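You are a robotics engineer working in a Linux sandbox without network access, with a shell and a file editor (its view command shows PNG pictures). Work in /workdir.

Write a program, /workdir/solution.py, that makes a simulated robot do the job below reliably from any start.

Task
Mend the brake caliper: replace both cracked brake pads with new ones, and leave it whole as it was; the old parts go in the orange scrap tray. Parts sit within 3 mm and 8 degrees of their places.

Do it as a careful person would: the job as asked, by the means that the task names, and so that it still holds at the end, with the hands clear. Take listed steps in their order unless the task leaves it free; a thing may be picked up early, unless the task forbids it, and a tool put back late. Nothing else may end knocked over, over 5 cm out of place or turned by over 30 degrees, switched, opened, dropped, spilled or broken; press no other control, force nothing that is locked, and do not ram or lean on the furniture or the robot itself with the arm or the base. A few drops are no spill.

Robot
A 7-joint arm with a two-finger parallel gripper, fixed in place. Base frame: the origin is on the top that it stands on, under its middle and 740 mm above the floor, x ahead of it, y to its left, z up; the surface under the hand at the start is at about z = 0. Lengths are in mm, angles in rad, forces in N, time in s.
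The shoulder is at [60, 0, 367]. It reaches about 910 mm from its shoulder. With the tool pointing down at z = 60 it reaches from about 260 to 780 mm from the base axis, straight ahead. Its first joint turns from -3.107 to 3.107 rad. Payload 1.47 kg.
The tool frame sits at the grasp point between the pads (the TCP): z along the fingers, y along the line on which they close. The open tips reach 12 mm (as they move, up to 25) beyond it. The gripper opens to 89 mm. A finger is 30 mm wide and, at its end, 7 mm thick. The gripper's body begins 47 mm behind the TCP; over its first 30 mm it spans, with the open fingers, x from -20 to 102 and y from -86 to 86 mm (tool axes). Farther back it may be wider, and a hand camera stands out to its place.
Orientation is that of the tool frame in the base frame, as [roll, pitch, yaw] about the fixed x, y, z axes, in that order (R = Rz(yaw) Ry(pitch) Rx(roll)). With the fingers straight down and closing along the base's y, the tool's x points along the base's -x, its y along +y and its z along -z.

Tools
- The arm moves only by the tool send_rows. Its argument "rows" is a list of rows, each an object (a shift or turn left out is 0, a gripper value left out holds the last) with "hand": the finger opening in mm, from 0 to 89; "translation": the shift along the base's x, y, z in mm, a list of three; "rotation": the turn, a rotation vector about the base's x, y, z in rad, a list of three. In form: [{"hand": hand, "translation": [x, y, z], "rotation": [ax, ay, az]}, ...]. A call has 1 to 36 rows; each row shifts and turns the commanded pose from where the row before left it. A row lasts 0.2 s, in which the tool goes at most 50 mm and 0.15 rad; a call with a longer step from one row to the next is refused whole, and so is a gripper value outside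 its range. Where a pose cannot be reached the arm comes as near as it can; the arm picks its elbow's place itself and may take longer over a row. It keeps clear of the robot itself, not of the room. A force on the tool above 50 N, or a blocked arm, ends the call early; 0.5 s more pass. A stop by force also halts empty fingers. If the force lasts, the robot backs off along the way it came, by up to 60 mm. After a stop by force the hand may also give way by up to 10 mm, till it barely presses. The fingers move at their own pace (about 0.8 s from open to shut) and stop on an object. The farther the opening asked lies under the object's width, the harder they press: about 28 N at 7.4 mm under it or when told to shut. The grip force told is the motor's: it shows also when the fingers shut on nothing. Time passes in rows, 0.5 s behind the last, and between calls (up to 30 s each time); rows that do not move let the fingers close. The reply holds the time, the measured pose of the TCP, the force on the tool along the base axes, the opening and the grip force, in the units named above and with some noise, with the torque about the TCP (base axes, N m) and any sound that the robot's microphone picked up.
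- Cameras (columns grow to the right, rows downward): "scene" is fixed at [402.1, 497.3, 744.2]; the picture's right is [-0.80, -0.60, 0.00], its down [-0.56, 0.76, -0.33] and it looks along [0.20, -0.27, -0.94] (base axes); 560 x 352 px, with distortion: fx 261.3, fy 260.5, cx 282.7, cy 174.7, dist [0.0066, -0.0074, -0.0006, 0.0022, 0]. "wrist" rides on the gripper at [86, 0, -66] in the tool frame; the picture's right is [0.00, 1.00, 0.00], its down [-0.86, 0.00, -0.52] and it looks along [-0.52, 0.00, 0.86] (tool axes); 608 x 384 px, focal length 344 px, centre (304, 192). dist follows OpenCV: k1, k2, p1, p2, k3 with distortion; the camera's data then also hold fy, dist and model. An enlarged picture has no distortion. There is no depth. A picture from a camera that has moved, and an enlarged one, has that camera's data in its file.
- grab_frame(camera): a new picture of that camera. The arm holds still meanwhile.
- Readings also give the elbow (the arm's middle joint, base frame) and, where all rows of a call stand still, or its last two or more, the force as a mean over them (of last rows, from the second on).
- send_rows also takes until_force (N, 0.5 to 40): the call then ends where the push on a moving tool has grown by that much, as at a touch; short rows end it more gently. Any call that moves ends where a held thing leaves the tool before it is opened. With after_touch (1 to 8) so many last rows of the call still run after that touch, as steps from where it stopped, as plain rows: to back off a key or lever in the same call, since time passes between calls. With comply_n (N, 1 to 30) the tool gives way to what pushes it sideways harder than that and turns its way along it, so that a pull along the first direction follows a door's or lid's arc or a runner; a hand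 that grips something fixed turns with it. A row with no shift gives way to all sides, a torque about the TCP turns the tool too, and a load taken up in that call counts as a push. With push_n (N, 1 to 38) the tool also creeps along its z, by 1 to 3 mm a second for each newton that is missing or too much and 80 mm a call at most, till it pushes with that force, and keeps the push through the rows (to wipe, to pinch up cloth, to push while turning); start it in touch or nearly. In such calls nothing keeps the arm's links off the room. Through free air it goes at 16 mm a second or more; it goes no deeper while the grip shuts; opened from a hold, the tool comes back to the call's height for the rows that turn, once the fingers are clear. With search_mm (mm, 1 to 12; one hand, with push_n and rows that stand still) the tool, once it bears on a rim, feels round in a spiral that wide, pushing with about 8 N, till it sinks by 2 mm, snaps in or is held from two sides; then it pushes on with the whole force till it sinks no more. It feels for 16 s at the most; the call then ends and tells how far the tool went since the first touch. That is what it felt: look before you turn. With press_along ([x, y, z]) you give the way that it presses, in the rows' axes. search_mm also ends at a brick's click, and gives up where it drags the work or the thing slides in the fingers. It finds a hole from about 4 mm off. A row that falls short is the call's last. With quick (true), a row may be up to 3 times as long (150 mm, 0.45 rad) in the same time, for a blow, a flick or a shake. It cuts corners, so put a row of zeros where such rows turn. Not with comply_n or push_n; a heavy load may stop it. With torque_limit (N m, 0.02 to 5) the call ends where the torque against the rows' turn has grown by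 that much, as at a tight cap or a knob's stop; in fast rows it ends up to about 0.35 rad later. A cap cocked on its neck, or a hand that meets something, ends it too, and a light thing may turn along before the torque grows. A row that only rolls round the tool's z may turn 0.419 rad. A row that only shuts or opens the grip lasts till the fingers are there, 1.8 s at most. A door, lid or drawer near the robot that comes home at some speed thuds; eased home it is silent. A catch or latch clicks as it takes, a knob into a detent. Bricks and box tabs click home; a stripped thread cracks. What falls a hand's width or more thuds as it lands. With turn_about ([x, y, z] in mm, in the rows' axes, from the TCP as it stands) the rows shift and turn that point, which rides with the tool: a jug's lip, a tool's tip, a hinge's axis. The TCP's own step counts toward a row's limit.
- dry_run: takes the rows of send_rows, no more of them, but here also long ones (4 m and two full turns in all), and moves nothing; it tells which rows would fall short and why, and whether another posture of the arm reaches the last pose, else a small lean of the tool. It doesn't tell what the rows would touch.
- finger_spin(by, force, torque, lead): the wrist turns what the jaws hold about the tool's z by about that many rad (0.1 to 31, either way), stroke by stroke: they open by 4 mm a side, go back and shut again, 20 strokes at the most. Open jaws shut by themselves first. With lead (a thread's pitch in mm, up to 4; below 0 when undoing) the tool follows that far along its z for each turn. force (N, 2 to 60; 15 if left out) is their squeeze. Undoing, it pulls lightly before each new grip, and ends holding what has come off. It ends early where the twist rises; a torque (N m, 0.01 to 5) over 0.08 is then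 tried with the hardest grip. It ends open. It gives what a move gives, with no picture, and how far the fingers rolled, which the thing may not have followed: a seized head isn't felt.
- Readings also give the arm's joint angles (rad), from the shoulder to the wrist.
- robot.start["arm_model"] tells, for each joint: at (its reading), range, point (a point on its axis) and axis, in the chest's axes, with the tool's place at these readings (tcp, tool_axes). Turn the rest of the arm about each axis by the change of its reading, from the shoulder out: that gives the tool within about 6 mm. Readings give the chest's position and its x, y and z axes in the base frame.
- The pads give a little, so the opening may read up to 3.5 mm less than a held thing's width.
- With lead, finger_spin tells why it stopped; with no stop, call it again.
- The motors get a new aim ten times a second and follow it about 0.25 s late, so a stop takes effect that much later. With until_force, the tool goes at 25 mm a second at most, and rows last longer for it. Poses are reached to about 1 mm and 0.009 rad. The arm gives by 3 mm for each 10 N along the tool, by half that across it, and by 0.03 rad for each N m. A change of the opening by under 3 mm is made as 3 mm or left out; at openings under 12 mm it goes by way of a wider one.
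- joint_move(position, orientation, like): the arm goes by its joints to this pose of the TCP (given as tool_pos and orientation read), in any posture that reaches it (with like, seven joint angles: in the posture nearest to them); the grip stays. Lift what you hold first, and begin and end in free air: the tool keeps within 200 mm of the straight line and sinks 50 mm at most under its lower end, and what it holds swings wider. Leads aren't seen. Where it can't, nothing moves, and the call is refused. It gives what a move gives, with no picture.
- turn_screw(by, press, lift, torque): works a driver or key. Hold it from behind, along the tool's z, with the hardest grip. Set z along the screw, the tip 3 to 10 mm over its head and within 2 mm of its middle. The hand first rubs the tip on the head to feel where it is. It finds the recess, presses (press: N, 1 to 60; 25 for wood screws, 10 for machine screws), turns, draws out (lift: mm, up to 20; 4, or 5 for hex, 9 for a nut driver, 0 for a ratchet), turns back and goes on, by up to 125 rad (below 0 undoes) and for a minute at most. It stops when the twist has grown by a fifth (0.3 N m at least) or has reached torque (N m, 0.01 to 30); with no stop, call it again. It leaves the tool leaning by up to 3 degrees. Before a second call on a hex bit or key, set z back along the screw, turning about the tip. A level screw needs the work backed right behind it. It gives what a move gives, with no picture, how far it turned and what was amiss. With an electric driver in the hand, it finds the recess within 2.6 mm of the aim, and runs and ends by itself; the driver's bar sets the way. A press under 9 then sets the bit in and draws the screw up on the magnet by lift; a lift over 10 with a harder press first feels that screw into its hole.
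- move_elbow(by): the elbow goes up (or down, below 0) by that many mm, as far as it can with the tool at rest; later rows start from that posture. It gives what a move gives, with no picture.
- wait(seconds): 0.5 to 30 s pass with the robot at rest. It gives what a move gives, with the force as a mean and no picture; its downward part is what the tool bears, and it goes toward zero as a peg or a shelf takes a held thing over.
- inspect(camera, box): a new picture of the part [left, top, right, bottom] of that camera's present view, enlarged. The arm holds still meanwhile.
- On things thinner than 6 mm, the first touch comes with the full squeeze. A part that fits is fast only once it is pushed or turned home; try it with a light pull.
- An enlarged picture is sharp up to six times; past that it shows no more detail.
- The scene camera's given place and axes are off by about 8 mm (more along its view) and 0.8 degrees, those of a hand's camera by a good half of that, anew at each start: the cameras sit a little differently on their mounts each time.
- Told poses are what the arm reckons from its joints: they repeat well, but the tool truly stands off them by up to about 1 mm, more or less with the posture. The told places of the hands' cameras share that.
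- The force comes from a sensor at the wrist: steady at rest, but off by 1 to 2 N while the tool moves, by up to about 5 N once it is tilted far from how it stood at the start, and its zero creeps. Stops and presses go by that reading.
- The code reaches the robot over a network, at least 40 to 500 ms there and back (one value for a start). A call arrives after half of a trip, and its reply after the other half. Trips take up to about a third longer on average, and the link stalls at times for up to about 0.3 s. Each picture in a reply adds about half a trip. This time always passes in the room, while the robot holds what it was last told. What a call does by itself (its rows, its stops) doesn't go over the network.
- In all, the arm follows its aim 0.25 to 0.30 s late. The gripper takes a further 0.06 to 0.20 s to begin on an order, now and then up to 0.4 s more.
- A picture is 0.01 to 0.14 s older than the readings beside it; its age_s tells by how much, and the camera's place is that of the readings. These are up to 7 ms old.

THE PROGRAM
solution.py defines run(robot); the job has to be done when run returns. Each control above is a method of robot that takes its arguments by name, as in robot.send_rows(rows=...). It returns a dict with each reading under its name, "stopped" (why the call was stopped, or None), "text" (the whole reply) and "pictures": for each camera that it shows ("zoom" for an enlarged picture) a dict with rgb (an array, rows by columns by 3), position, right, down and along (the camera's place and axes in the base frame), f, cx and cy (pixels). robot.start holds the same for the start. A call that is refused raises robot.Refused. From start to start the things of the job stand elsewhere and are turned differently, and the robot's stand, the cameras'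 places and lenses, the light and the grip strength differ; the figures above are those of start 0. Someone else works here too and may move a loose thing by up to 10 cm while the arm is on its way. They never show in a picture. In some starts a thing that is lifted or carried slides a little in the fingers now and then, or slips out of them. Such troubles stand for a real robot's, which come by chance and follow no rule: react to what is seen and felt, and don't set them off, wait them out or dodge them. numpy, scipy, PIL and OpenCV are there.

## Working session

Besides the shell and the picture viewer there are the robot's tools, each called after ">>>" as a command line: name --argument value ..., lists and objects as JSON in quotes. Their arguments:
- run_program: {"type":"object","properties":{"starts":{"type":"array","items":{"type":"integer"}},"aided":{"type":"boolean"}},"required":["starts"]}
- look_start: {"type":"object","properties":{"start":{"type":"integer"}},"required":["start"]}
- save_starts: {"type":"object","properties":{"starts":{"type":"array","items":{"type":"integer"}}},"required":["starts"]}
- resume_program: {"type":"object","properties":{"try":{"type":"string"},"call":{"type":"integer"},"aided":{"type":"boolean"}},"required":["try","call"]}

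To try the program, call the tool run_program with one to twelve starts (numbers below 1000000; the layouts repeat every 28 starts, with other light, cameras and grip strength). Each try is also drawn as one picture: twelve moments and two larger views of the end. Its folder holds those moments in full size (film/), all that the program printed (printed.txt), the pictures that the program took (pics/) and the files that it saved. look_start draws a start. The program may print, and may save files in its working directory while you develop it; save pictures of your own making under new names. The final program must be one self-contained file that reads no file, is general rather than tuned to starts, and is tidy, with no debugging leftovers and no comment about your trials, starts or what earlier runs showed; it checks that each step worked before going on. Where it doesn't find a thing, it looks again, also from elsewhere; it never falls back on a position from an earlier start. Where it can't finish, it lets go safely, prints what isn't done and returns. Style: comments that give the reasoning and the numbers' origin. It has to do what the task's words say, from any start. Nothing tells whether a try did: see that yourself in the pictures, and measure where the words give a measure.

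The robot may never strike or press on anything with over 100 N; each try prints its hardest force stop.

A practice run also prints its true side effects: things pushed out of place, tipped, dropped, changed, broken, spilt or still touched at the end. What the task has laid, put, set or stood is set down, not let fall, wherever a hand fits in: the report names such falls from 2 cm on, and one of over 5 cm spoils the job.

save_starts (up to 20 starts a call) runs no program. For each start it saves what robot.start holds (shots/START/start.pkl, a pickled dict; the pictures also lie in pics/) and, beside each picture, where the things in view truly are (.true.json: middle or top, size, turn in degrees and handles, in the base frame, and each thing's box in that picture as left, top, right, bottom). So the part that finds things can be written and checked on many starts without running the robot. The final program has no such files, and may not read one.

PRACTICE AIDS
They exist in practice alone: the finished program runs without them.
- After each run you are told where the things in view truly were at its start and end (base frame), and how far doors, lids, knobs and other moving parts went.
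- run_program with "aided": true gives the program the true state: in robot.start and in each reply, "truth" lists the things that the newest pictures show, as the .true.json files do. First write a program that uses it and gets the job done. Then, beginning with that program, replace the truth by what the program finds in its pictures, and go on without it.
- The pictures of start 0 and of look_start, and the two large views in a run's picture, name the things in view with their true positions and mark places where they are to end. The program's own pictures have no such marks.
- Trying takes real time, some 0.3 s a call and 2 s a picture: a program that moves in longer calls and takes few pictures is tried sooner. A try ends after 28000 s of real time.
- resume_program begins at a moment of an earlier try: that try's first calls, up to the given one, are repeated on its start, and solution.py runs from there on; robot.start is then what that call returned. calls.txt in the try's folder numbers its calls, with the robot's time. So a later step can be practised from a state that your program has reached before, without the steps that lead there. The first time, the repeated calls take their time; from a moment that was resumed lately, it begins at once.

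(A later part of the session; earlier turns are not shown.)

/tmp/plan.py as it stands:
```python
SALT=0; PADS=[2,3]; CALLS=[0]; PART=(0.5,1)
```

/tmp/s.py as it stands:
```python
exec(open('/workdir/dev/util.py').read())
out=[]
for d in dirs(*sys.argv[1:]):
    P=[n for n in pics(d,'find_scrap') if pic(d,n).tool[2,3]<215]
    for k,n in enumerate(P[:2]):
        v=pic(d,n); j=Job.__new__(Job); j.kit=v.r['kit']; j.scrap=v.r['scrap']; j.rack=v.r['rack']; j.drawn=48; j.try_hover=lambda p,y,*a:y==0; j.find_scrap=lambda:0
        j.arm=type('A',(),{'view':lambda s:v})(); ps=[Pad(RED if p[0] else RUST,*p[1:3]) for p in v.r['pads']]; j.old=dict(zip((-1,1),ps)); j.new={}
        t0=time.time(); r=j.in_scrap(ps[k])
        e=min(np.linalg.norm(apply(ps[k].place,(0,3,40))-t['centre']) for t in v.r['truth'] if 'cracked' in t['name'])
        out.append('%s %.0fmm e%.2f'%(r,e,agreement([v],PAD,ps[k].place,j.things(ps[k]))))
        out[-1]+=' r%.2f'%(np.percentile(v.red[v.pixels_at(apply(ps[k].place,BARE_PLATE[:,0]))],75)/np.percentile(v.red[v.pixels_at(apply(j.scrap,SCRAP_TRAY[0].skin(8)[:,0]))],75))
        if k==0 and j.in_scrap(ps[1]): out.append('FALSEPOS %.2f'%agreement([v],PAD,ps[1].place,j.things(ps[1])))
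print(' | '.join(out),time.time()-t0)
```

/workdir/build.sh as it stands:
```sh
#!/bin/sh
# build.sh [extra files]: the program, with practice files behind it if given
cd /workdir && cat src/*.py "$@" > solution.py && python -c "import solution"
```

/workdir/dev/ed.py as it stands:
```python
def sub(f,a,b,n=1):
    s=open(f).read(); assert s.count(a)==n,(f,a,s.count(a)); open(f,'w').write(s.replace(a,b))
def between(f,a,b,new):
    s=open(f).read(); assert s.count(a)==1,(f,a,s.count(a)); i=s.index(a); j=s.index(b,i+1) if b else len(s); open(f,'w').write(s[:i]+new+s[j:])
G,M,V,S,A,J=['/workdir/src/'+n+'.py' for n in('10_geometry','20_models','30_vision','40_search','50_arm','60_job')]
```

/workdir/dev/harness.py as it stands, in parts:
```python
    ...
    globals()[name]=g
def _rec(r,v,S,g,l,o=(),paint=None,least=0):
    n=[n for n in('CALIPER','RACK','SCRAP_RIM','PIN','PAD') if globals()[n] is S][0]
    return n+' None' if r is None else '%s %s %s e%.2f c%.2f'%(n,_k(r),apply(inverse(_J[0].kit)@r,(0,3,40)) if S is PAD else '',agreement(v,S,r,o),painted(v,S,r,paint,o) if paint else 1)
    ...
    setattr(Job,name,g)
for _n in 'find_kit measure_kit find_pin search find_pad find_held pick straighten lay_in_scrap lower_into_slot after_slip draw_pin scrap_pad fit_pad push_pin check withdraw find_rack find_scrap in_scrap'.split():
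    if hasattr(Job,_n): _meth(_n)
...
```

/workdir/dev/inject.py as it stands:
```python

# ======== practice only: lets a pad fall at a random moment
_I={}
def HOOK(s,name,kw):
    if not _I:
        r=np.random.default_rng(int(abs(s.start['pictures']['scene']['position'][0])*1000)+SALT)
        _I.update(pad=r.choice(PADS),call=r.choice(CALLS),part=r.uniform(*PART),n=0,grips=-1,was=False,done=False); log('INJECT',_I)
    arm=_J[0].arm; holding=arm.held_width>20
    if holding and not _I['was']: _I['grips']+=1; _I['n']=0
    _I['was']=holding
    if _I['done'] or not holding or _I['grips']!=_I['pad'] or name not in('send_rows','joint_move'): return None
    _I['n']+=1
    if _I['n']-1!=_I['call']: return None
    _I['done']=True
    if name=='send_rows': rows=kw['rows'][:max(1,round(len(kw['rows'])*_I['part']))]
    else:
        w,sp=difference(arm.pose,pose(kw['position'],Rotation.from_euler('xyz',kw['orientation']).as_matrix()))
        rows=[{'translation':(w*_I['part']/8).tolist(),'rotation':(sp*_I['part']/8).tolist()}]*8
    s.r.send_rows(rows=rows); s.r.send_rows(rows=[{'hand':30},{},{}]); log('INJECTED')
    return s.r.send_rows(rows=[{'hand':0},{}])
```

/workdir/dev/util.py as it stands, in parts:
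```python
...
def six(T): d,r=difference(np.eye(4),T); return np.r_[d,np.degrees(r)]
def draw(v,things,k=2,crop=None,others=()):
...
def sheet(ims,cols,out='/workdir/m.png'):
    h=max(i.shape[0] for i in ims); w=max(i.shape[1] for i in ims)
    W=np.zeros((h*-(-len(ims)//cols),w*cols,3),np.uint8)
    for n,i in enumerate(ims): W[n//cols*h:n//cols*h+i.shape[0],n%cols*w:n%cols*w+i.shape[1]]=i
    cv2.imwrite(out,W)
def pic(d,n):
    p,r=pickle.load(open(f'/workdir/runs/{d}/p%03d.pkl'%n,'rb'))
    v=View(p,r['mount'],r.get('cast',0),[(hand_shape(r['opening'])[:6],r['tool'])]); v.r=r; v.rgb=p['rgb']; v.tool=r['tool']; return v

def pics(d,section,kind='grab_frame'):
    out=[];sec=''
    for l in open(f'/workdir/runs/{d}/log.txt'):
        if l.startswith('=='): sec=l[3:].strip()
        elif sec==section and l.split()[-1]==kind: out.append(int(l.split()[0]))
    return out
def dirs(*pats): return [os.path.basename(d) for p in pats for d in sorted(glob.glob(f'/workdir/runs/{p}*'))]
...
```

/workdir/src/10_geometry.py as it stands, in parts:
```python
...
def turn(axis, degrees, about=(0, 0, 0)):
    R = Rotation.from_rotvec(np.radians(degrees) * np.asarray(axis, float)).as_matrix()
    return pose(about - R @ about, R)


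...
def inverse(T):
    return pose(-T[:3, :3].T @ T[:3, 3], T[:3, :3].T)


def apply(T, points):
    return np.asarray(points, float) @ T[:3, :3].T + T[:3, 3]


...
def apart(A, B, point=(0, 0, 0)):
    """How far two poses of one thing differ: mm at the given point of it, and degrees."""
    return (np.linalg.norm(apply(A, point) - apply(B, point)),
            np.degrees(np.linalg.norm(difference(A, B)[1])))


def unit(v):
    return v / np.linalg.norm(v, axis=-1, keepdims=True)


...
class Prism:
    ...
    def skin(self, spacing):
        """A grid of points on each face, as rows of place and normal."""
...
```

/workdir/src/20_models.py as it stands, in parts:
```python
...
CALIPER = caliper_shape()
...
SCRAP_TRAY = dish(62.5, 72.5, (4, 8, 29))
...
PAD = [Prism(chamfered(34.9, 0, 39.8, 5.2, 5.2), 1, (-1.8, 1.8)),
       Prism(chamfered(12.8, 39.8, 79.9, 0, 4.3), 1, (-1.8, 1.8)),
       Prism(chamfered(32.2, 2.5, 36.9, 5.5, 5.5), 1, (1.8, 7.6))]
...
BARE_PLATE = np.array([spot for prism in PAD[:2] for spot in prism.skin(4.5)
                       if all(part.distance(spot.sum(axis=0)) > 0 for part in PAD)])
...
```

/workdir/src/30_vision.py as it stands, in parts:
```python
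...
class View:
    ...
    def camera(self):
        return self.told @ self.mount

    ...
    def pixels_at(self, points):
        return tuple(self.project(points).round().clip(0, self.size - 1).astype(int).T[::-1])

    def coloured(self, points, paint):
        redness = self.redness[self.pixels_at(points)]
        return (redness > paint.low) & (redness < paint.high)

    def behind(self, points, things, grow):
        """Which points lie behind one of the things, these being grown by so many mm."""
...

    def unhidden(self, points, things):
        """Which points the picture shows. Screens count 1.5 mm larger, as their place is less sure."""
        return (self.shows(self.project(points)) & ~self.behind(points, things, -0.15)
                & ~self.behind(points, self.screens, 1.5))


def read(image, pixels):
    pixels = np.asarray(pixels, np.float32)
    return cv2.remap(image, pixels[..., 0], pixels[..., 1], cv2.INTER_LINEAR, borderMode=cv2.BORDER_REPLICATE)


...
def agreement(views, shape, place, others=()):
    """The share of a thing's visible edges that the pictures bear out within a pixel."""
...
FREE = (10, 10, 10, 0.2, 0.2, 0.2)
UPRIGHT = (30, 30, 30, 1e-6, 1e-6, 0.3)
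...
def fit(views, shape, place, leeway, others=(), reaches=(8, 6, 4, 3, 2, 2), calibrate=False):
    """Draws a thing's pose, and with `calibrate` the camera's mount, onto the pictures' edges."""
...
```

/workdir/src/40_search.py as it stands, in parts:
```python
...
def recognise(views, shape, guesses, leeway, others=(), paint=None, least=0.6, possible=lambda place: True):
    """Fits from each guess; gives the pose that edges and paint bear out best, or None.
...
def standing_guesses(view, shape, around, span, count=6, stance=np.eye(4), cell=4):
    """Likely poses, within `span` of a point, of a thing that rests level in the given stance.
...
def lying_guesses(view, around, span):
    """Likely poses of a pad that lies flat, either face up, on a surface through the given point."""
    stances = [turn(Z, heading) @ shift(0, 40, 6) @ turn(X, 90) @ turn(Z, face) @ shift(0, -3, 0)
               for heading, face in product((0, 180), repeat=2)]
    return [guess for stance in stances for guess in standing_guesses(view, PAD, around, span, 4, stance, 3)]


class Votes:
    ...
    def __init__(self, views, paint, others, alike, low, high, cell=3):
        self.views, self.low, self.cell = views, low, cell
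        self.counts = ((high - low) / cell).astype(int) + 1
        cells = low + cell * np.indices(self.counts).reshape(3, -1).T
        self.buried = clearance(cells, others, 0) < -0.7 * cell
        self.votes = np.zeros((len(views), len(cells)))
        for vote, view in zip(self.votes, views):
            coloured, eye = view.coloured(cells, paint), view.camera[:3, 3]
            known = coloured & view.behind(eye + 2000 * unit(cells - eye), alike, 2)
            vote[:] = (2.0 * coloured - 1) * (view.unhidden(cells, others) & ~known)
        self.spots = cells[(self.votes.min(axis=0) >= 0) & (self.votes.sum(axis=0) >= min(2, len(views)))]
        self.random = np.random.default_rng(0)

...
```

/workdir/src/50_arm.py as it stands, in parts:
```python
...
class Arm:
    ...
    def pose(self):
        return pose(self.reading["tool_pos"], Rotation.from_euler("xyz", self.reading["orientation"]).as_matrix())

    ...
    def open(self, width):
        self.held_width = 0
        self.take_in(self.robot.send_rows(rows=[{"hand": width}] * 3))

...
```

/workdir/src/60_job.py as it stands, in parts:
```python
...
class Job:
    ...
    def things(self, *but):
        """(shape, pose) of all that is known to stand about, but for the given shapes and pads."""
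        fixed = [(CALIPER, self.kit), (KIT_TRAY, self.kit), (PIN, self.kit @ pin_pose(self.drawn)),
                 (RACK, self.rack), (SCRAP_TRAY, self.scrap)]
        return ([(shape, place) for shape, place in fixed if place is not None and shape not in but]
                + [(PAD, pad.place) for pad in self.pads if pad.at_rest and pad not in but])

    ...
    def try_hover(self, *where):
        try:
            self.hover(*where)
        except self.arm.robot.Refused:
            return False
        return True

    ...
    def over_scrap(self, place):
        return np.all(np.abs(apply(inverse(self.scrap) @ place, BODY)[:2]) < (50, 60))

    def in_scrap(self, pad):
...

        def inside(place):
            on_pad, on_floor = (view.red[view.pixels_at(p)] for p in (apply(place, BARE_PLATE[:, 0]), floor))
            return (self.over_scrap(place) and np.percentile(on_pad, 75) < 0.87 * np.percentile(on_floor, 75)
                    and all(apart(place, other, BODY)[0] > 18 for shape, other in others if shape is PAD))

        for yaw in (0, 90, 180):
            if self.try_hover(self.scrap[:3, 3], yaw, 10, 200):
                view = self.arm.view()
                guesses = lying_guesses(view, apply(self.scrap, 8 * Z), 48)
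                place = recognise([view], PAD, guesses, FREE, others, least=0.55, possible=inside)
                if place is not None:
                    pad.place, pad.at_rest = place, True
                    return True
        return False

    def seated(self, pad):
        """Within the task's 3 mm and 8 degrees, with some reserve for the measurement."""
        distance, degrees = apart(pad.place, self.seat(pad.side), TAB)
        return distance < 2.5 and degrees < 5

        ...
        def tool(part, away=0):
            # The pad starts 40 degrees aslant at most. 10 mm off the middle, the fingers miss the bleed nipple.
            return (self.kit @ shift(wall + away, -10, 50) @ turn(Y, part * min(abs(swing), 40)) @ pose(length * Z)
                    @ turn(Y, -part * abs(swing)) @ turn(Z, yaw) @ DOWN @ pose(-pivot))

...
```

```bash
cd /workdir && export OMP_NUM_THREADS=1 && cat > /tmp/s2.py <<'E'
exec(open('/workdir/dev/util.py').read())
ims=[]
for d in dirs('015','016','014_start23'):
    P=[n for n in pics(d,'find_scrap') if pic(d,n).tool[2,3]<215]
    v=pic(d,P[1]); S=v.r['scrap']; t=max((t for t in v.r['truth'] if 'cracked' in t['name']),key=lambda t:t['centre'][2])
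    c=lambda p:np.median(v.rgb[v.pixels_at(np.array(p)+np.random.uniform(-4,4,(50,3))*(1,1,0))],0).astype(int)
    print(d[9:],'pad',c(t['centre']+S[:3,1]*20),'floor',c(apply(S,(45,-20,8))),c(apply(S,(-30,-48,8))),end=' ; ')
    ims.append(cv2.resize(v.rgb[:230,190:420,::-1],None,fx=1,fy=1))
sheet(ims[:12],6)
E
python3 /tmp/s2.py
```

```text
10 pad [147  85  56] floor [221 126  81] [214 117  74] ; 13 pad [119  68  42] floor [174  94  59] [175  91  58] ; 16 pad [106  62  40] floor [155  86  57] [161  86  54] ; 17 pad [138  82  53] floor [186 107  68] [192 108  67] ; 18 pad [128  75  51] floor [193 110  74] [193 107  71] ; 19 pad [109  64  40] floor [157  88  56] [163  88  53] ; 2 pad [129  82  52] floor [189 112  71] [191 110  68] ; 5 pad [108  63  39] floor [167  94  60] [164  89  54] ; 20 pad [109  65  40] floor [168  94  59] [164  88  54] ; 21 pad [118  72  49] floor [167 100  69] [173  98  65] ; 22 pad [112  66  44] floor [173  99  65] [172  94  61] ; 24 pad [126  74  47] floor [180 103  65] [183 101  62] ; 25 pad [131  76  50] floor [191 107  67] [194 105  65] ; 26 pad [132  76  48] floor [182 103  66] [182  98  61] ; Traceback (most recent call last):
  File "/tmp/s2.py", line 5, in <module>
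    v=pic(d,P[1]); S=v.r['scrap']; t=max((t for t in v.r['truth'] if 'cracked' in t['name']),key=lambda t:t['centre'][2])
            ~^^^
IndexError: list index out of range
```

View /workdir/m.png

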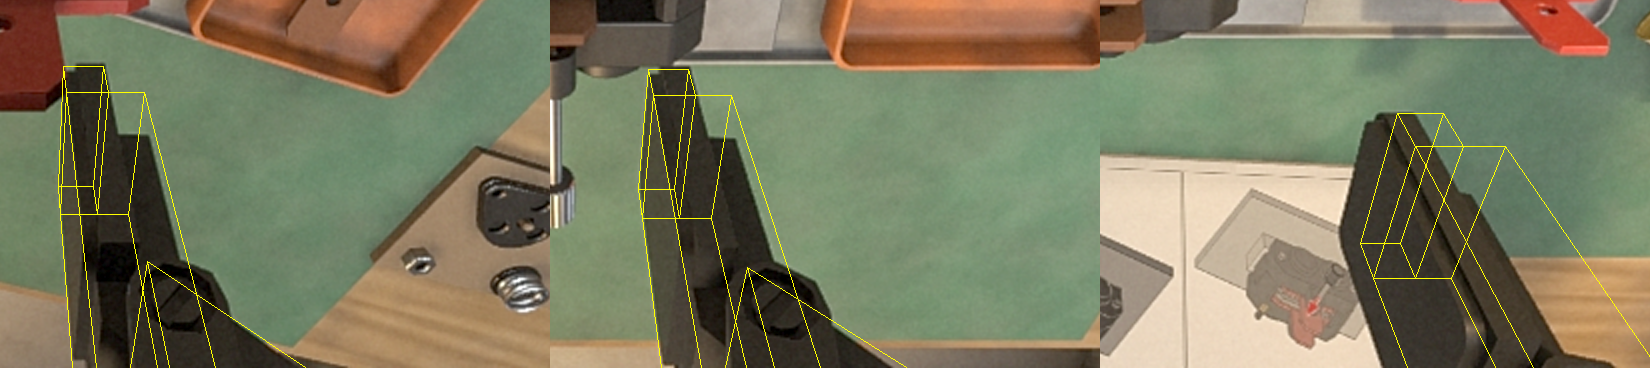

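```bash
cd /workdir && export OMP_NUM_THREADS=1 && sed -i 's/np.percentile(on_pad, 75) < 0.87/np.median(on_pad) < 0.82/' src/60_job.py && sed -i 's/BARE_PLATE\[:,0\]))\],75)/BARE_PLATE[:,0]))],50)/' /tmp/s.py && python3 /tmp/s.py 015 016 | sed 's/True //g'
```

```text
5mm e0.78 r0.64 | FALSEPOS 0.61 | False 6mm e0.18 r0.84 | 11mm e0.68 r0.53 | FALSEPOS 0.56 | 8mm e0.66 r0.81 | 5mm e0.90 r0.55 | FALSEPOS 0.59 | False 7mm e0.53 r0.87 | 5mm e0.82 r0.61 | False 8mm e0.21 r0.86 | 2mm e0.83 r0.57 | False 6mm e0.31 r0.86 | 6mm e0.77 r0.56 | FALSEPOS 0.66 | False 6mm e0.18 r0.84 | 5mm e0.83 r0.58 | FALSEPOS 0.62 | False 7mm e0.25 r0.83 | 5mm e0.90 r0.56 | FALSEPOS 0.67 | False 9mm e0.21 r0.83 | 2mm e0.74 r0.51 | FALSEPOS 0.61 | 39mm e0.57 r0.71 | 6mm e0.84 r0.56 | FALSEPOS 0.67 | 7mm e0.61 r0.81 | 5mm e0.84 r0.58 | FALSEPOS 0.58 | 35mm e0.58 r0.71 | 5mm e0.79 r0.61 | FALSEPOS 0.67 | False 7mm e0.27 r0.88 | 6mm e0.76 r0.56 | FALSEPOS 0.56 | 9mm e0.66 r0.81 | 4mm e0.75 r0.55 | FALSEPOS 0.66 | 7mm e0.59 r0.80 0.2940068244934082
```

```bash
cd /workdir && export OMP_NUM_THREADS=1 && sed -i "s/,'014_start23'//; s/^    print.*//" /tmp/s2.py && python3 /tmp/s2.py
```

```text
(no output)
```

View /workdir/m.png

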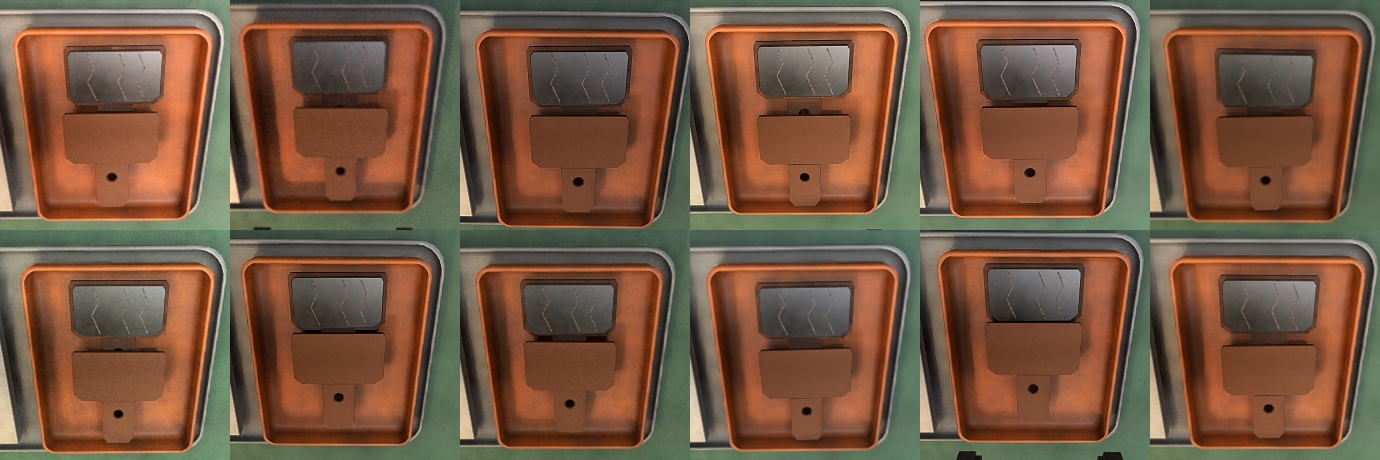

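```bash
cd /workdir && export OMP_NUM_THREADS=1 && python3 - <<'E'
exec(open('dev/ed.py').read())
between(J,'''        def inside(place):''',"    def seated",'''        def inside(place):
            spots = apply(place, BARE_PLATE[:, 0])
            dark = view.red[view.pixels_at(spots)] < 0.83 * np.percentile(view.red[view.pixels_at(floor)], 95)
            unexplained = ~view.in_line(spots, [thing for thing in others if thing[0] is PAD])
            return self.over_scrap(place) and np.mean(dark & unexplained) > 0.5

        for yaw in (0, 90, 180):
            if self.try_hover(self.scrap[:3, 3], yaw, 10, 200):
                view = self.arm.view()
                guesses = lying_guesses(view, apply(self.scrap, 8 * Z), 48)
                place = recognise([view], PAD, guesses, FREE, others, least=0.55, possible=inside)
                if place is not None:
                    pad.place, pad.at_rest = place, True
                    return True
        return False

''')
sub(V,"    def unhidden",'''    def in_line(self, points, things):
        """Which points fall on one of the things in the picture, whether before or behind it."""
        eye = self.camera[:3, 3]
        return self.behind(eye + 2000 * unit(points - eye), things, 2)

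    def unhidden''')
between(S,"            coloured, eye =","            vote[:]","            coloured = view.coloured(cells, paint)\n            known = coloured & view.in_line(cells, alike)\n")
E
python3 - <<'E'
s=open('/tmp/s.py').read().splitlines()
s=[l for l in s if 'out[-1]+=' not in l]
s='\n'.join(s).replace("out=[]","""out=[]
def sh(v,j,p):
    s=apply(p.place,BARE_PLATE[:,0]); return np.mean((v.red[v.pixels_at(s)]<.83*np.percentile(v.red[v.pixels_at(apply(j.scrap,SCRAP_TRAY[0].skin(8)[:,0]))],95))&~v.in_line(s,[t for t in j.things(p) if t[0] is PAD]))""").replace("e%.2f'%(r,e,","d%.2f e%.2f'%(r,e,sh(v,j,ps[k]),").replace("'FALSEPOS %.2f'%agreement([v],PAD,ps[1].place,j.things(ps[1]))","'FALSEPOS d%.2f %.2f'%(sh(v,j,ps[1]),agreement([v],PAD,ps[1].place,j.things(ps[1])))")
open('/tmp/s.py','w').write(s)
E
python3 /tmp/s.py 015 016 | sed 's/True //g'
```

```text
5mm d0.99 e0.78 | 1mm d0.81 e0.65 | 11mm d0.99 e0.68 | 1mm d0.82 e0.75 | 5mm d1.00 e0.90 | 1mm d0.83 e0.73 | 5mm d1.00 e0.82 | 1mm d0.86 e0.86 | 2mm d1.00 e0.83 | 2mm d0.83 e0.89 | 6mm d1.00 e0.77 | 1mm d0.83 e0.81 | 5mm d1.00 e0.83 | 1mm d0.85 e0.74 | 5mm d0.99 e0.90 | 2mm d0.80 e0.72 | 2mm d0.99 e0.74 | 1mm d0.79 e0.67 | 6mm d1.00 e0.84 | 2mm d0.84 e0.88 | 5mm d0.99 e0.84 | 5mm d0.65 e0.83 | 5mm d1.00 e0.79 | 1mm d0.85 e0.86 | 6mm d1.00 e0.76 | 2mm d0.85 e0.73 | 4mm d1.00 e0.75 | 2mm d0.83 e0.72 0.22053074836730957
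```

```bash
cd /workdir && sed -i "s/find_scrap in_scrap'/find_scrap in_scrap insert'/" dev/harness.py && echo "SALT=0; PADS=[2,3]; CALLS=[0,1]; PART=(0.4,1)" > /tmp/plan.py; ./build.sh dev/harness.py dev/inject.py /tmp/plan.py
```

```text
(no output)
```

>>> run_program --starts '[21,27,28,29,30,31,38,51]' --aided true

```text
start 21: the program ran to its end; ended at 79 s after 50 calls; force stops 0; side effects: bc old1 is still touched; picture: runs/017_start21/film.png
truly, at the start (base frame, mm): new brake pad middle [235.0, 201.0, 52.0], turned 0.0 degrees; new brake pad middle [235.0, 259.0, 52.0], turned 180.0 degrees; pad pin middle [420.0, 222.0, 90.0], turned 0.0 degrees; cracked brake pad middle [420.0, 223.0, 78.0], turned 0.0 degrees; cracked brake pad middle [420.0, 237.0, 78.0], turned 180.0 degrees; scrap top [605.0, 230.0, 8.0], turned 0.0 degrees; brake caliper middle [420.0, 230.0, 51.0], turned 0.0 degrees; grey job tray middle [420.0, 230.0, 6.0], turned 0.0 degrees; pad rack middle [235.0, 230.0, 16.0], turned 0.0 degrees; leaflet middle [415.0, 455.0, 133.0], turned -7.0 degrees; orange scrap tray middle [605.0, 230.0, 17.0], turned 0.0 degrees
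truly, at the end (base frame, mm): new brake pad middle [235.0, 201.0, 52.0], turned 0.0 degrees; new brake pad middle [235.0, 259.0, 52.0], turned -180.0 degrees; cracked brake pad middle [418.0, 237.0, 205.0], turned 20.0 degrees; cracked brake pad middle [420.0, 237.0, 78.0], turned -180.0 degrees; scrap top [605.0, 230.0, 8.0], turned 0.0 degrees; brake caliper middle [420.0, 230.0, 51.0], turned 0.0 degrees; grey job tray middle [420.0, 230.0, 6.0], turned 0.0 degrees; leaflet middle [415.0, 455.0, 133.0], turned -7.0 degrees; pad rack middle [235.0, 230.0, 16.0], turned 0.0 degrees; orange scrap tray middle [605.0, 230.0, 17.0], turned 0.0 degrees
f,*a,**k)
  File "solution.py", line 952, in lay_in_scrap
    self.find_held(pad)
    ~~~~~~~~~~~~~~^^^^^
  File "solution.py", line 1158, in g
    r=f(self,*a,**k)
  File "solution.py", line 843, in find_held
    place = recognise([view], PAD, guesses, IN_FINGERS, (), pad.paint, least, between_fingers)
  File "solution.py", line 1146, in g
    t=time.process_time(); r=f(*a,**k); log('  >',name,show(r,*a,**k),'%.1fs'%(time.process_time()-t)); return r
                                                       ~~~~^^^^^^^^^^
TypeError: _rec() takes from 5 to 8 positional arguments but 9 were given

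start 27: the program ran to its end; ended at 80 s after 50 calls; force stops 0; side effects: bc old1 is still touched; picture: runs/017_start27/film.png
truly, at the start (base frame, mm): new brake pad middle [235.0, 201.0, 52.0], turned 0.0 degrees; new brake pad middle [235.0, 259.0, 52.0], turned 180.0 degrees; pad pin middle [420.0, 222.0, 90.0], turned 0.0 degrees; cracked brake pad middle [420.0, 223.0, 78.0], turned 0.0 degrees; cracked brake pad middle [420.0, 237.0, 78.0], turned 180.0 degrees; scrap top [605.0, 230.0, 8.0], turned 0.0 degrees; brake caliper middle [420.0, 230.0, 51.0], turned 0.0 degrees; grey job tray middle [420.0, 230.0, 6.0], turned 0.0 degrees; leaflet middle [416.0, 493.0, 133.0], turned 10.0 degrees; orange scrap tray middle [605.0, 230.0, 17.0], turned 0.0 degrees; pad rack middle [235.0, 230.0, 16.0], turned 0.0 degrees
truly, at the end (base frame, mm): new brake pad middle [235.0, 201.0, 52.0], turned 0.0 degrees; new brake pad middle [235.0, 259.0, 52.0], turned -180.0 degrees; pad pin middle [420.0, 173.0, 88.0], turned 0.0 degrees; cracked brake pad middle [417.0, 238.0, 204.0], turned 20.0 degrees; cracked brake pad middle [420.0, 237.0, 78.0], turned -180.0 degrees; scrap top [605.0, 230.0, 8.0], turned 0.0 degrees; brake caliper middle [420.0, 230.0, 51.0], turned 0.0 degrees; grey job tray middle [420.0, 230.0, 6.0], turned 0.0 degrees; pad rack middle [235.0, 230.0, 16.0], turned 0.0 degrees; orange scrap tray middle [605.0, 230.0, 17.0], turned 0.0 degrees; leaflet middle [416.0, 493.0, 133.0], turned 10.0 degrees
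f,*a,**k)
  File "solution.py", line 952, in lay_in_scrap
    self.find_held(pad)
    ~~~~~~~~~~~~~~^^^^^
  File "solution.py", line 1158, in g
    r=f(self,*a,**k)
  File "solution.py", line 843, in find_held
    place = recognise([view], PAD, guesses, IN_FINGERS, (), pad.paint, least, between_fingers)
  File "solution.py", line 1146, in g
    t=time.process_time(); r=f(*a,**k); log('  >',name,show(r,*a,**k),'%.1fs'%(time.process_time()-t)); return r
                                                       ~~~~^^^^^^^^^^
TypeError: _rec() takes from 5 to 8 positional arguments but 9 were given

start 28: the program ran to its end; ended at 69 s after 50 calls; force stops 0; side effects: bc old1 is still touched; picture: runs/017_start28/film.png
truly, at the start (base frame, mm): new brake pad middle [235.0, 201.0, 52.0], turned 0.0 degrees; new brake pad middle [235.0, 259.0, 52.0], turned 180.0 degrees; pad pin middle [420.0, 222.0, 90.0], turned 0.0 degrees; cracked brake pad middle [420.0, 223.0, 78.0], turned 0.0 degrees; cracked brake pad middle [420.0, 237.0, 78.0], turned 180.0 degrees; scrap top [605.0, 230.0, 8.0], turned 0.0 degrees; brake caliper middle [420.0, 230.0, 51.0], turned 0.0 degrees
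truly, at the end (base frame, mm): new brake pad middle [235.0, 201.0, 52.0], turned 0.0 degrees; new brake pad middle [235.0, 259.0, 52.0], turned -180.0 degrees; cracked brake pad middle [417.0, 237.0, 205.0], turned 20.0 degrees; cracked brake pad middle [420.0, 237.0, 78.0], turned -180.0 degrees; scrap top [605.0, 230.0, 8.0], turned 0.0 degrees; brake caliper middle [420.0, 230.0, 51.0], turned 0.0 degrees; grey job tray middle [420.0, 230.0, 6.0], turned 0.0 degrees; pad rack middle [235.0, 230.0, 16.0], turned 0.0 degrees; orange scrap tray middle [605.0, 230.0, 17.0], turned 0.0 degrees
f,*a,**k)
  File "solution.py", line 952, in lay_in_scrap
    self.find_held(pad)
    ~~~~~~~~~~~~~~^^^^^
  File "solution.py", line 1158, in g
    r=f(self,*a,**k)
  File "solution.py", line 843, in find_held
    place = recognise([view], PAD, guesses, IN_FINGERS, (), pad.paint, least, between_fingers)
  File "solution.py", line 1146, in g
    t=time.process_time(); r=f(*a,**k); log('  >',name,show(r,*a,**k),'%.1fs'%(time.process_time()-t)); return r
                                                       ~~~~^^^^^^^^^^
TypeError: _rec() takes from 5 to 8 positional arguments but 9 were given

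start 29: the program ran to its end; ended at 103 s after 63 calls; force stops 0; side effects: bc old1 is still touched; picture: runs/017_start29/film.png
truly, at the start (base frame, mm): new brake pad middle [235.0, 201.0, 52.0], turned 0.0 degrees; new brake pad middle [235.0, 259.0, 52.0], turned 180.0 degrees; pad pin middle [420.0, 222.0, 90.0], turned 0.0 degrees; cracked brake pad middle [420.0, 223.0, 78.0], turned 0.0 degrees; cracked brake pad middle [420.0, 237.0, 78.0], turned 180.0 degrees; scrap top [605.0, 230.0, 8.0], turned 0.0 degrees; brake caliper middle [420.0, 230.0, 51.0], turned 0.0 degrees; pad rack middle [235.0, 230.0, 16.0], turned 0.0 degrees; grey job tray middle [420.0, 230.0, 6.0], turned 0.0 degrees; leaflet middle [460.0, 449.0, 133.0], turned -7.0 degrees; orange scrap tray middle [605.0, 230.0, 17.0], turned 0.0 degrees; yellow cloth middle [8.0, 316.0, 23.0], its own corners [[-89.0, 282.0, 1.0], [9.0, 366.0, 1.0], [121.0, 286.0, 1.0], [87.0, 313.0, 19.0]], 18% lying open
truly, at the end (base frame, mm): new brake pad middle [235.0, 201.0, 52.0], turned 0.0 degrees; new brake pad middle [235.0, 259.0, 52.0], turned -180.0 degrees; pad pin middle [420.0, 174.0, 88.0], turned 0.0 degrees; cracked brake pad middle [417.0, 237.0, 204.0], turned 20.0 degrees; cracked brake pad middle [420.0, 237.0, 78.0], turned -180.0 degrees; scrap top [605.0, 230.0, 8.0], turned 0.0 degrees; brake caliper middle [420.0, 230.0, 51.0], turned 0.0 degrees; grey job tray middle [420.0, 230.0, 6.0], turned 0.0 degrees; leaflet middle [460.0, 449.0, 133.0], turned -7.0 degrees; pad rack middle [235.0, 230.0, 16.0], turned 0.0 degrees; orange scrap tray middle [605.0, 230.0, 17.0], turned 0.0 degrees
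f,*a,**k)
  File "solution.py", line 952, in lay_in_scrap
    self.find_held(pad)
    ~~~~~~~~~~~~~~^^^^^
  File "solution.py", line 1158, in g
    r=f(self,*a,**k)
  File "solution.py", line 843, in find_held
    place = recognise([view], PAD, guesses, IN_FINGERS, (), pad.paint, least, between_fingers)
  File "solution.py", line 1146, in g
    t=time.process_time(); r=f(*a,**k); log('  >',name,show(r,*a,**k),'%.1fs'%(time.process_time()-t)); return r
                                                       ~~~~^^^^^^^^^^
TypeError: _rec() takes from 5 to 8 positional arguments but 9 were given

start 30: the program ran to its end; ended at 95 s after 50 calls; force stops 0; side effects: bc old1 is still touched; picture: runs/017_start30/film.png
truly, at the start (base frame, mm): new brake pad middle [185.0, 201.0, 52.0], turned 0.0 degrees; new brake pad middle [185.0, 259.0, 52.0], turned 180.0 degrees; pad pin middle [370.0, 222.0, 90.0], turned 0.0 degrees; cracked brake pad middle [370.0, 223.0, 78.0], turned 0.0 degrees; cracked brake pad middle [370.0, 237.0, 78.0], turned 180.0 degrees; scrap top [555.0, 230.0, 8.0], turned 0.0 degrees; brake caliper middle [370.0, 230.0, 51.0], turned 0.0 degrees; pad rack middle [185.0, 230.0, 16.0], turned 0.0 degrees; grey job tray middle [370.0, 230.0, 6.0], turned 0.0 degrees; leaflet middle [434.0, 495.0, 133.0], turned 2.0 degrees; orange scrap tray middle [555.0, 230.0, 17.0], turned 0.0 degrees; yellow cloth middle [-42.0, 316.0, 23.0], its own corners [[-139.0, 282.0, 1.0], [-41.0, 366.0, 1.0], [71.0, 286.0, 1.0], [37.0, 313.0, 19.0]], 18% lying open
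truly, at the end (base frame, mm): new brake pad middle [185.0, 201.0, 52.0], turned 0.0 degrees; new brake pad middle [185.0, 259.0, 52.0], turned -180.0 degrees; pad pin middle [370.0, 172.0, 87.0], turned 0.0 degrees; cracked brake pad middle [368.0, 237.0, 204.0], turned 20.0 degrees; cracked brake pad middle [370.0, 237.0, 78.0], turned -180.0 degrees; scrap top [555.0, 230.0, 8.0], turned 0.0 degrees; brake caliper middle [370.0, 230.0, 51.0], turned 0.0 degrees; grey job tray middle [370.0, 230.0, 6.0], turned 0.0 degrees; pad rack middle [185.0, 230.0, 16.0], turned 0.0 degrees; orange scrap tray middle [555.0, 230.0, 17.0], turned 0.0 degrees; leaflet middle [434.0, 495.0, 133.0], turned 2.0 degrees
f,*a,**k)
  File "solution.py", line 952, in lay_in_scrap
    self.find_held(pad)
    ~~~~~~~~~~~~~~^^^^^
  File "solution.py", line 1158, in g
    r=f(self,*a,**k)
  File "solution.py", line 843, in find_held
    place = recognise([view], PAD, guesses, IN_FINGERS, (), pad.paint, least, between_fingers)
  File "solution.py", line 1146, in g
    t=time.process_time(); r=f(*a,**k); log('  >',name,show(r,*a,**k),'%.1fs'%(time.process_time()-t)); return r
                                                       ~~~~^^^^^^^^^^
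TypeError: _rec() takes from 5 to 8 positional arguments but 9 were given

start 31: the program ran to its end; ended at 71 s after 40 calls; force stops 0; side effects: none; picture: runs/017_start31/film.png
truly, at the start (base frame, mm): new brake pad middle [235.0, 201.0, 52.0], turned 0.0 degrees; new brake pad middle [235.0, 259.0, 52.0], turned 180.0 degrees; pad pin middle [420.0, 222.0, 90.0], turned 0.0 degrees; cracked brake pad middle [420.0, 223.0, 78.0], turned 0.0 degrees; cracked brake pad middle [420.0, 237.0, 78.0], turned 180.0 degrees; scrap top [605.0, 230.0, 8.0], turned 0.0 degrees; leaflet middle [459.0, 452.0, 133.0], turned -5.0 degrees; brake caliper middle [420.0, 230.0, 51.0], turned 0.0 degrees; grey job tray middle [420.0, 230.0, 6.0], turned 0.0 degrees; pad rack middle [235.0, 230.0, 16.0], turned 0.0 degrees; orange scrap tray middle [605.0, 230.0, 17.0], turned 0.0 degrees; yellow cloth middle [8.0, 316.0, 23.0], its own corners [[-89.0, 282.0, 1.0], [9.0, 366.0, 1.0], [121.0, 286.0, 1.0], [87.0, 313.0, 19.0]], 18% lying open
truly, at the end (base frame, mm): new brake pad middle [235.0, 201.0, 52.0], turned 0.0 degrees; new brake pad middle [235.0, 259.0, 52.0], turned 180.0 degrees; pad pin middle [420.0, 222.0, 90.0], turned 0.0 degrees; cracked brake pad middle [420.0, 223.0, 78.0], turned 0.0 degrees; cracked brake pad middle [420.0, 237.0, 78.0], turned 180.0 degrees; scrap top [605.0, 230.0, 8.0], turned 0.0 degrees; brake caliper middle [420.0, 230.0, 51.0], turned 0.0 degrees; orange scrap tray middle [605.0, 230.0, 17.0], turned 0.0 degrees; adjuster nut middle [780.0, 36.0, 13.0], turned 0.0 degrees; grey job tray middle [420.0, 230.0, 6.0], turned 0.0 degrees
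Stopped: the caliper was not found. Not done: find the caliper; draw the pin; put the front cracked pad in the scrap tray; put the back cracked pad in the scrap tray; fit the front new pad; fit the back new pad; push the pin home; check the caliper.

start 38: the program ran to its end; ended at 83 s after 53 calls; force stops 0; side effects: bc old1 is still touched; picture: runs/017_start38/film.png
truly, at the start (base frame, mm): new brake pad middle [185.0, 201.0, 52.0], turned 0.0 degrees; new brake pad middle [185.0, 259.0, 52.0], turned 180.0 degrees; pad pin middle [370.0, 222.0, 90.0], turned 0.0 degrees; cracked brake pad middle [370.0, 223.0, 78.0], turned 0.0 degrees; cracked brake pad middle [370.0, 237.0, 78.0], turned 180.0 degrees; scrap top [555.0, 230.0, 8.0], turned 0.0 degrees; leaflet middle [412.0, 463.0, 133.0], turned -6.0 degrees; brake caliper middle [370.0, 230.0, 51.0], turned 0.0 degrees; grey job tray middle [370.0, 230.0, 6.0], turned 0.0 degrees; pad rack middle [185.0, 230.0, 16.0], turned 0.0 degrees; orange scrap tray middle [555.0, 230.0, 17.0], turned 0.0 degrees
truly, at the end (base frame, mm): new brake pad middle [185.0, 201.0, 52.0], turned 0.0 degrees; new brake pad middle [185.0, 259.0, 52.0], turned 180.0 degrees; pad pin middle [370.0, 173.0, 88.0], turned 0.0 degrees; cracked brake pad middle [367.0, 236.0, 204.0], turned 20.0 degrees; cracked brake pad middle [370.0, 237.0, 78.0], turned 180.0 degrees; scrap top [555.0, 230.0, 8.0], turned 0.0 degrees; brake caliper middle [370.0, 230.0, 51.0], turned 0.0 degrees; grey job tray middle [370.0, 230.0, 6.0], turned 0.0 degrees; leaflet middle [412.0, 463.0, 133.0], turned -6.0 degrees; pad rack middle [185.0, 230.0, 16.0], turned 0.0 degrees; orange scrap tray middle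 [555.0, 230.0, 17.0], turned 0.0 degrees
f,*a,**k)
  File "solution.py", line 952, in lay_in_scrap
    self.find_held(pad)
    ~~~~~~~~~~~~~~^^^^^
  File "solution.py", line 1158, in g
    r=f(self,*a,**k)
  File "solution.py", line 843, in find_held
    place = recognise([view], PAD, guesses, IN_FINGERS, (), pad.paint, least, between_fingers)
  File "solution.py", line 1146, in g
    t=time.process_time(); r=f(*a,**k); log('  >',name,show(r,*a,**k),'%.1fs'%(time.process_time()-t)); return r
                                                       ~~~~^^^^^^^^^^
TypeError: _rec() takes from 5 to 8 positional arguments but 9 were given

start 51: the program ran to its end; ended at 67 s after 50 calls; force stops 0; side effects: bc old1 is still touched; picture: runs/017_start51/film.png
truly, at the start (base frame, mm): new brake pad middle [238.0, 47.0, 52.0], turned -45.0 degrees; new brake pad middle [278.0, 88.0, 52.0], turned 135.0 degrees; pad pin middle [383.0, -69.0, 90.0], turned -45.0 degrees; cracked brake pad middle [384.0, -69.0, 78.0], turned -45.0 degrees; cracked brake pad middle [394.0, -58.0, 78.0], turned 135.0 degrees; scrap top [520.0, -194.0, 8.0], turned -45.0 degrees; brake caliper middle [389.0, -63.0, 51.0], turned -45.0 degrees; grey job tray middle [389.0, -63.0, 6.0], turned -45.0 degrees; pad rack middle [258.0, 67.0, 16.0], turned -45.0 degrees; leaflet middle [681.0, 54.0, 133.0], turned -29.0 degrees; orange scrap tray middle [520.0, -194.0, 17.0], turned -45.0 degrees
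truly, at the end (base frame, mm): new brake pad middle [238.0, 47.0, 52.0], turned -45.0 degrees; new brake pad middle [278.0, 88.0, 52.0], turned 135.0 degrees; pad pin middle [348.0, -104.0, 88.0], turned -45.0 degrees; cracked brake pad middle [392.0, -58.0, 204.0], turned -25.0 degrees; cracked brake pad middle [394.0, -58.0, 78.0], turned 135.0 degrees; scrap top [520.0, -194.0, 8.0], turned -45.0 degrees; brake caliper middle [389.0, -63.0, 51.0], turned -45.0 degrees; grey job tray middle [389.0, -63.0, 6.0], turned -45.0 degrees; pad rack middle [258.0, 67.0, 16.0], turned -45.0 degrees; orange scrap tray middle [520.0, -194.0, 17.0], turned -45.0 degrees; leaflet middle [681.0, 54.0, 133.0], turned -29.0 degrees
f,*a,**k)
  File "solution.py", line 952, in lay_in_scrap
    self.find_held(pad)
    ~~~~~~~~~~~~~~^^^^^
  File "solution.py", line 1158, in g
    r=f(self,*a,**k)
  File "solution.py", line 843, in find_held
    place = recognise([view], PAD, guesses, IN_FINGERS, (), pad.paint, least, between_fingers)
  File "solution.py", line 1146, in g
    t=time.process_time(); r=f(*a,**k); log('  >',name,show(r,*a,**k),'%.1fs'%(time.process_time()-t)); return r
                                                       ~~~~^^^^^^^^^^
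TypeError: _rec() takes from 5 to 8 positional arguments but 9 were given
```

```bash
cd /workdir && python3 dev/sum.py 017; grep -A3 INJECTED runs/017*/log.txt | grep "TRUE new" | cut -c10-130
```

```text
Traceback (most recent call last):
  File "/workdir/dev/sum.py", line 14, in <module>
    print(os.path.basename(d),open(d+'/printed.txt').read()[:60].split(':')[0 if 'Done' in open(d+'/printed.txt').read() else 1],t[-1],ev or '',' '.join(k+':'+','.join(v) for k,v in sc.items()) if '-v' in sys.argv else ' '.join(k+min(v) for k,v in sc.items()))
                              ~~~~~~~~~~~~~~~~~~~~~~~~~~~~~~~~~~~~~~~~~~~~~^^^^^^^^^^^^^^^^^^^^^^^^^^^^^^^^^^^^^^^^^^^^^^^^^^^^^
IndexError: list index out of range
```

```bash
cd /workdir && export OMP_NUM_THREADS=1 && sed -i 's/paint=None,least=0):/paint=None,least=0,possible=0):/' dev/harness.py && sed -i "s/open(d+'\/printed.txt').read()\[:60\].split(':')\[0 if 'Done' in open(d+'\/printed.txt').read() else 1\]/(lambda p:'Done' if p[:4]=='Done' else p[:60].split('.')[0])(open(d+'\/printed.txt').read())/" dev/sum.py; cut -c1-120 runs/017_start31/log.txt | grep -v "TRUE\|grab" | head -30; grep "recognise CAL\|^kit" runs/017_start29/log.txt
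cat > /tmp/k.py <<'E'
exec(open('/workdir/dev/util.py').read())
ims=[]
for d in ('017_start31','017_start29','017_start38','015_start19'):
    v=pic(d,4); t=[t for t in v.r['truth'] if t['name']=='brake caliper'][0]; K=pose((*t['centre'][:2],0))@turn(Z,t['yaw'])
    G=standing_guesses(v,CALIPER,apply(v.tool,(-200,0,0))*(1,1,0),420); out=[]
    for g in G:
        p=fit([v],CALIPER,g,UPRIGHT); out.append('%d:%.2f'%(apart(g,K)[0],agreement([v],CALIPER,p)))
    g=min(G,key=lambda g:apart(g,K)[0]); p=fit([v],CALIPER,g,UPRIGHT); print(d,out,six(inverse(K)@g),six(inverse(K)@p))
    ims.append(draw(v,[(CALIPER,p)],1))
sheet(ims,2)
E
python3 /tmp/k.py
```

```text
== find_kit
INJECT {'pad': np.int64(2), 'call': np.int64(0), 'part': 0.4499919371233607, 'n': 0, 'grips': -1, 'was': False, 'done': 
1 send_ t1 [351. 368.8 276.9 -0.1 0.1 90. ] F [0. 0. 0.1] op 88.9
2 joint t3 [300.1 -0.2 350. 0.2 -0.3 89.9] F [0. 0.1 0.1] op 88.9
> recognise CALIPER [429.3 231.2 1.3 0. -0. 0.2] e0.80 c1.00 0.2s
== measure_kit
5 joint t7 [-39.5 0.5 234.8 0.1 0.3 89.8] F [0. 0.2 0.1] op 88.9
8 joint t15 [ -0.5 -39.8 234.9 0.1 -0.2 -180. ] F [-0.1 0.3 -0.1] op 88.9
11 joint t19 [ 40. 0.1 234.7 -0.4 0.1 -90.1] F [-0.3 -0.3 -0.1] op 88.9
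14 joint t23 [ -0.2 39.7 235.6 0.1 -0. -0. ] F [ 0.2 -0. -0.1] op 88.9
kit [431.6 229.3 0. -0. -0. -0.9] mount [0. 0. 0. 0. 0. 0.] False
17 joint t29 [328.9 189.5 349.5 -0.2 -0.2 165. ] F [ 0.2 0.3 -0.1] op 88.9
> recognise CALIPER [420.3 238.6 -0.7 0. -0. -0.1] e0.77 c1.00 0.3s
== measure_kit
20 joint t38 [-40. 0.1 234.5 -0.1 0.3 89.9] F [-0.1 0.1 0.2] op 88.9
23 joint t45 [ -0.2 -39.9 234.7 0.1 0.2 -179.9] F [-0.1 0.2 0.1] op 88.9
26 joint t49 [ 40.1 0. 235.1 -0.1 0.2 -89.7] F [ 0.2 -0.1 -0.1] op 88.9
29 joint t53 [ 0.2 40.4 235.1 -0.2 -0.1 -0.1] F [ 0.1 0.1 -0. ] op 88.9
kit [417.9 235.1 -0. 0. -0. 0.9] mount [0. 0. 0. 0. 0. 0.] False
32 joint t58 [ 328.8 -189.6 350.2 -0. 0.1 14.9] F [ 0.1 0.2 -0.1] op 88.9
> recognise CALIPER None 0.3s
35 joint t63 [520.1 0.2 349.9 -0.1 0.1 -89.8] F [0. 0. 0.] op 88.9
> recognise CALIPER None 0.2s
38 joint t70 [520.2 0. 350.1 -0.1 0.1 90.1] F [ 0.1 0.1 -0.1] op 88.9
> recognise CALIPER None 0.2s
== withdraw
> recognise CALIPER [413.6 229.5 2.8 0. 0. -0.3] e0.77 c1.00 0.2s
kit [420. 229.7 0. -0. 0. 0. ] mount [ 0.8 3.7 5.1 -0.2 -0.2 -0.4] True
017_start31 ['214:0.34', '40:0.44', '4:0.80', '54:0.32', '32:0.38', '70:0.41'] [ 3.9  -2.32  0.    0.    0.    0.  ] [ 9.34  1.16  1.27  0.   -0.    0.18]
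017_start29 ['27:0.36', '8:0.77', '40:0.36', '31:0.35', '48:0.32', '163:0.36'] [-8.4  -1.18  0.    0.    0.    0.  ] [-6.42 -0.48  2.84  0.    0.   -0.28]
017_start38 ['41:0.38', '157:0.32', '189:0.30', '35:0.37', '28:0.29', '65:0.28'] [ 21.9   17.82   0.     0.     0.   -80.  ] [ 23.38  20.19  -3.92   0.     0.   -81.52]
015_start19 ['2:0.70', '208:0.35', '45:0.31', '38:0.32', '157:0.34', '369:0.34'] [-0.3   2.52  0.    0.    0.    0.  ] [-2.41  1.    9.65  0.    0.   -0.01]
```

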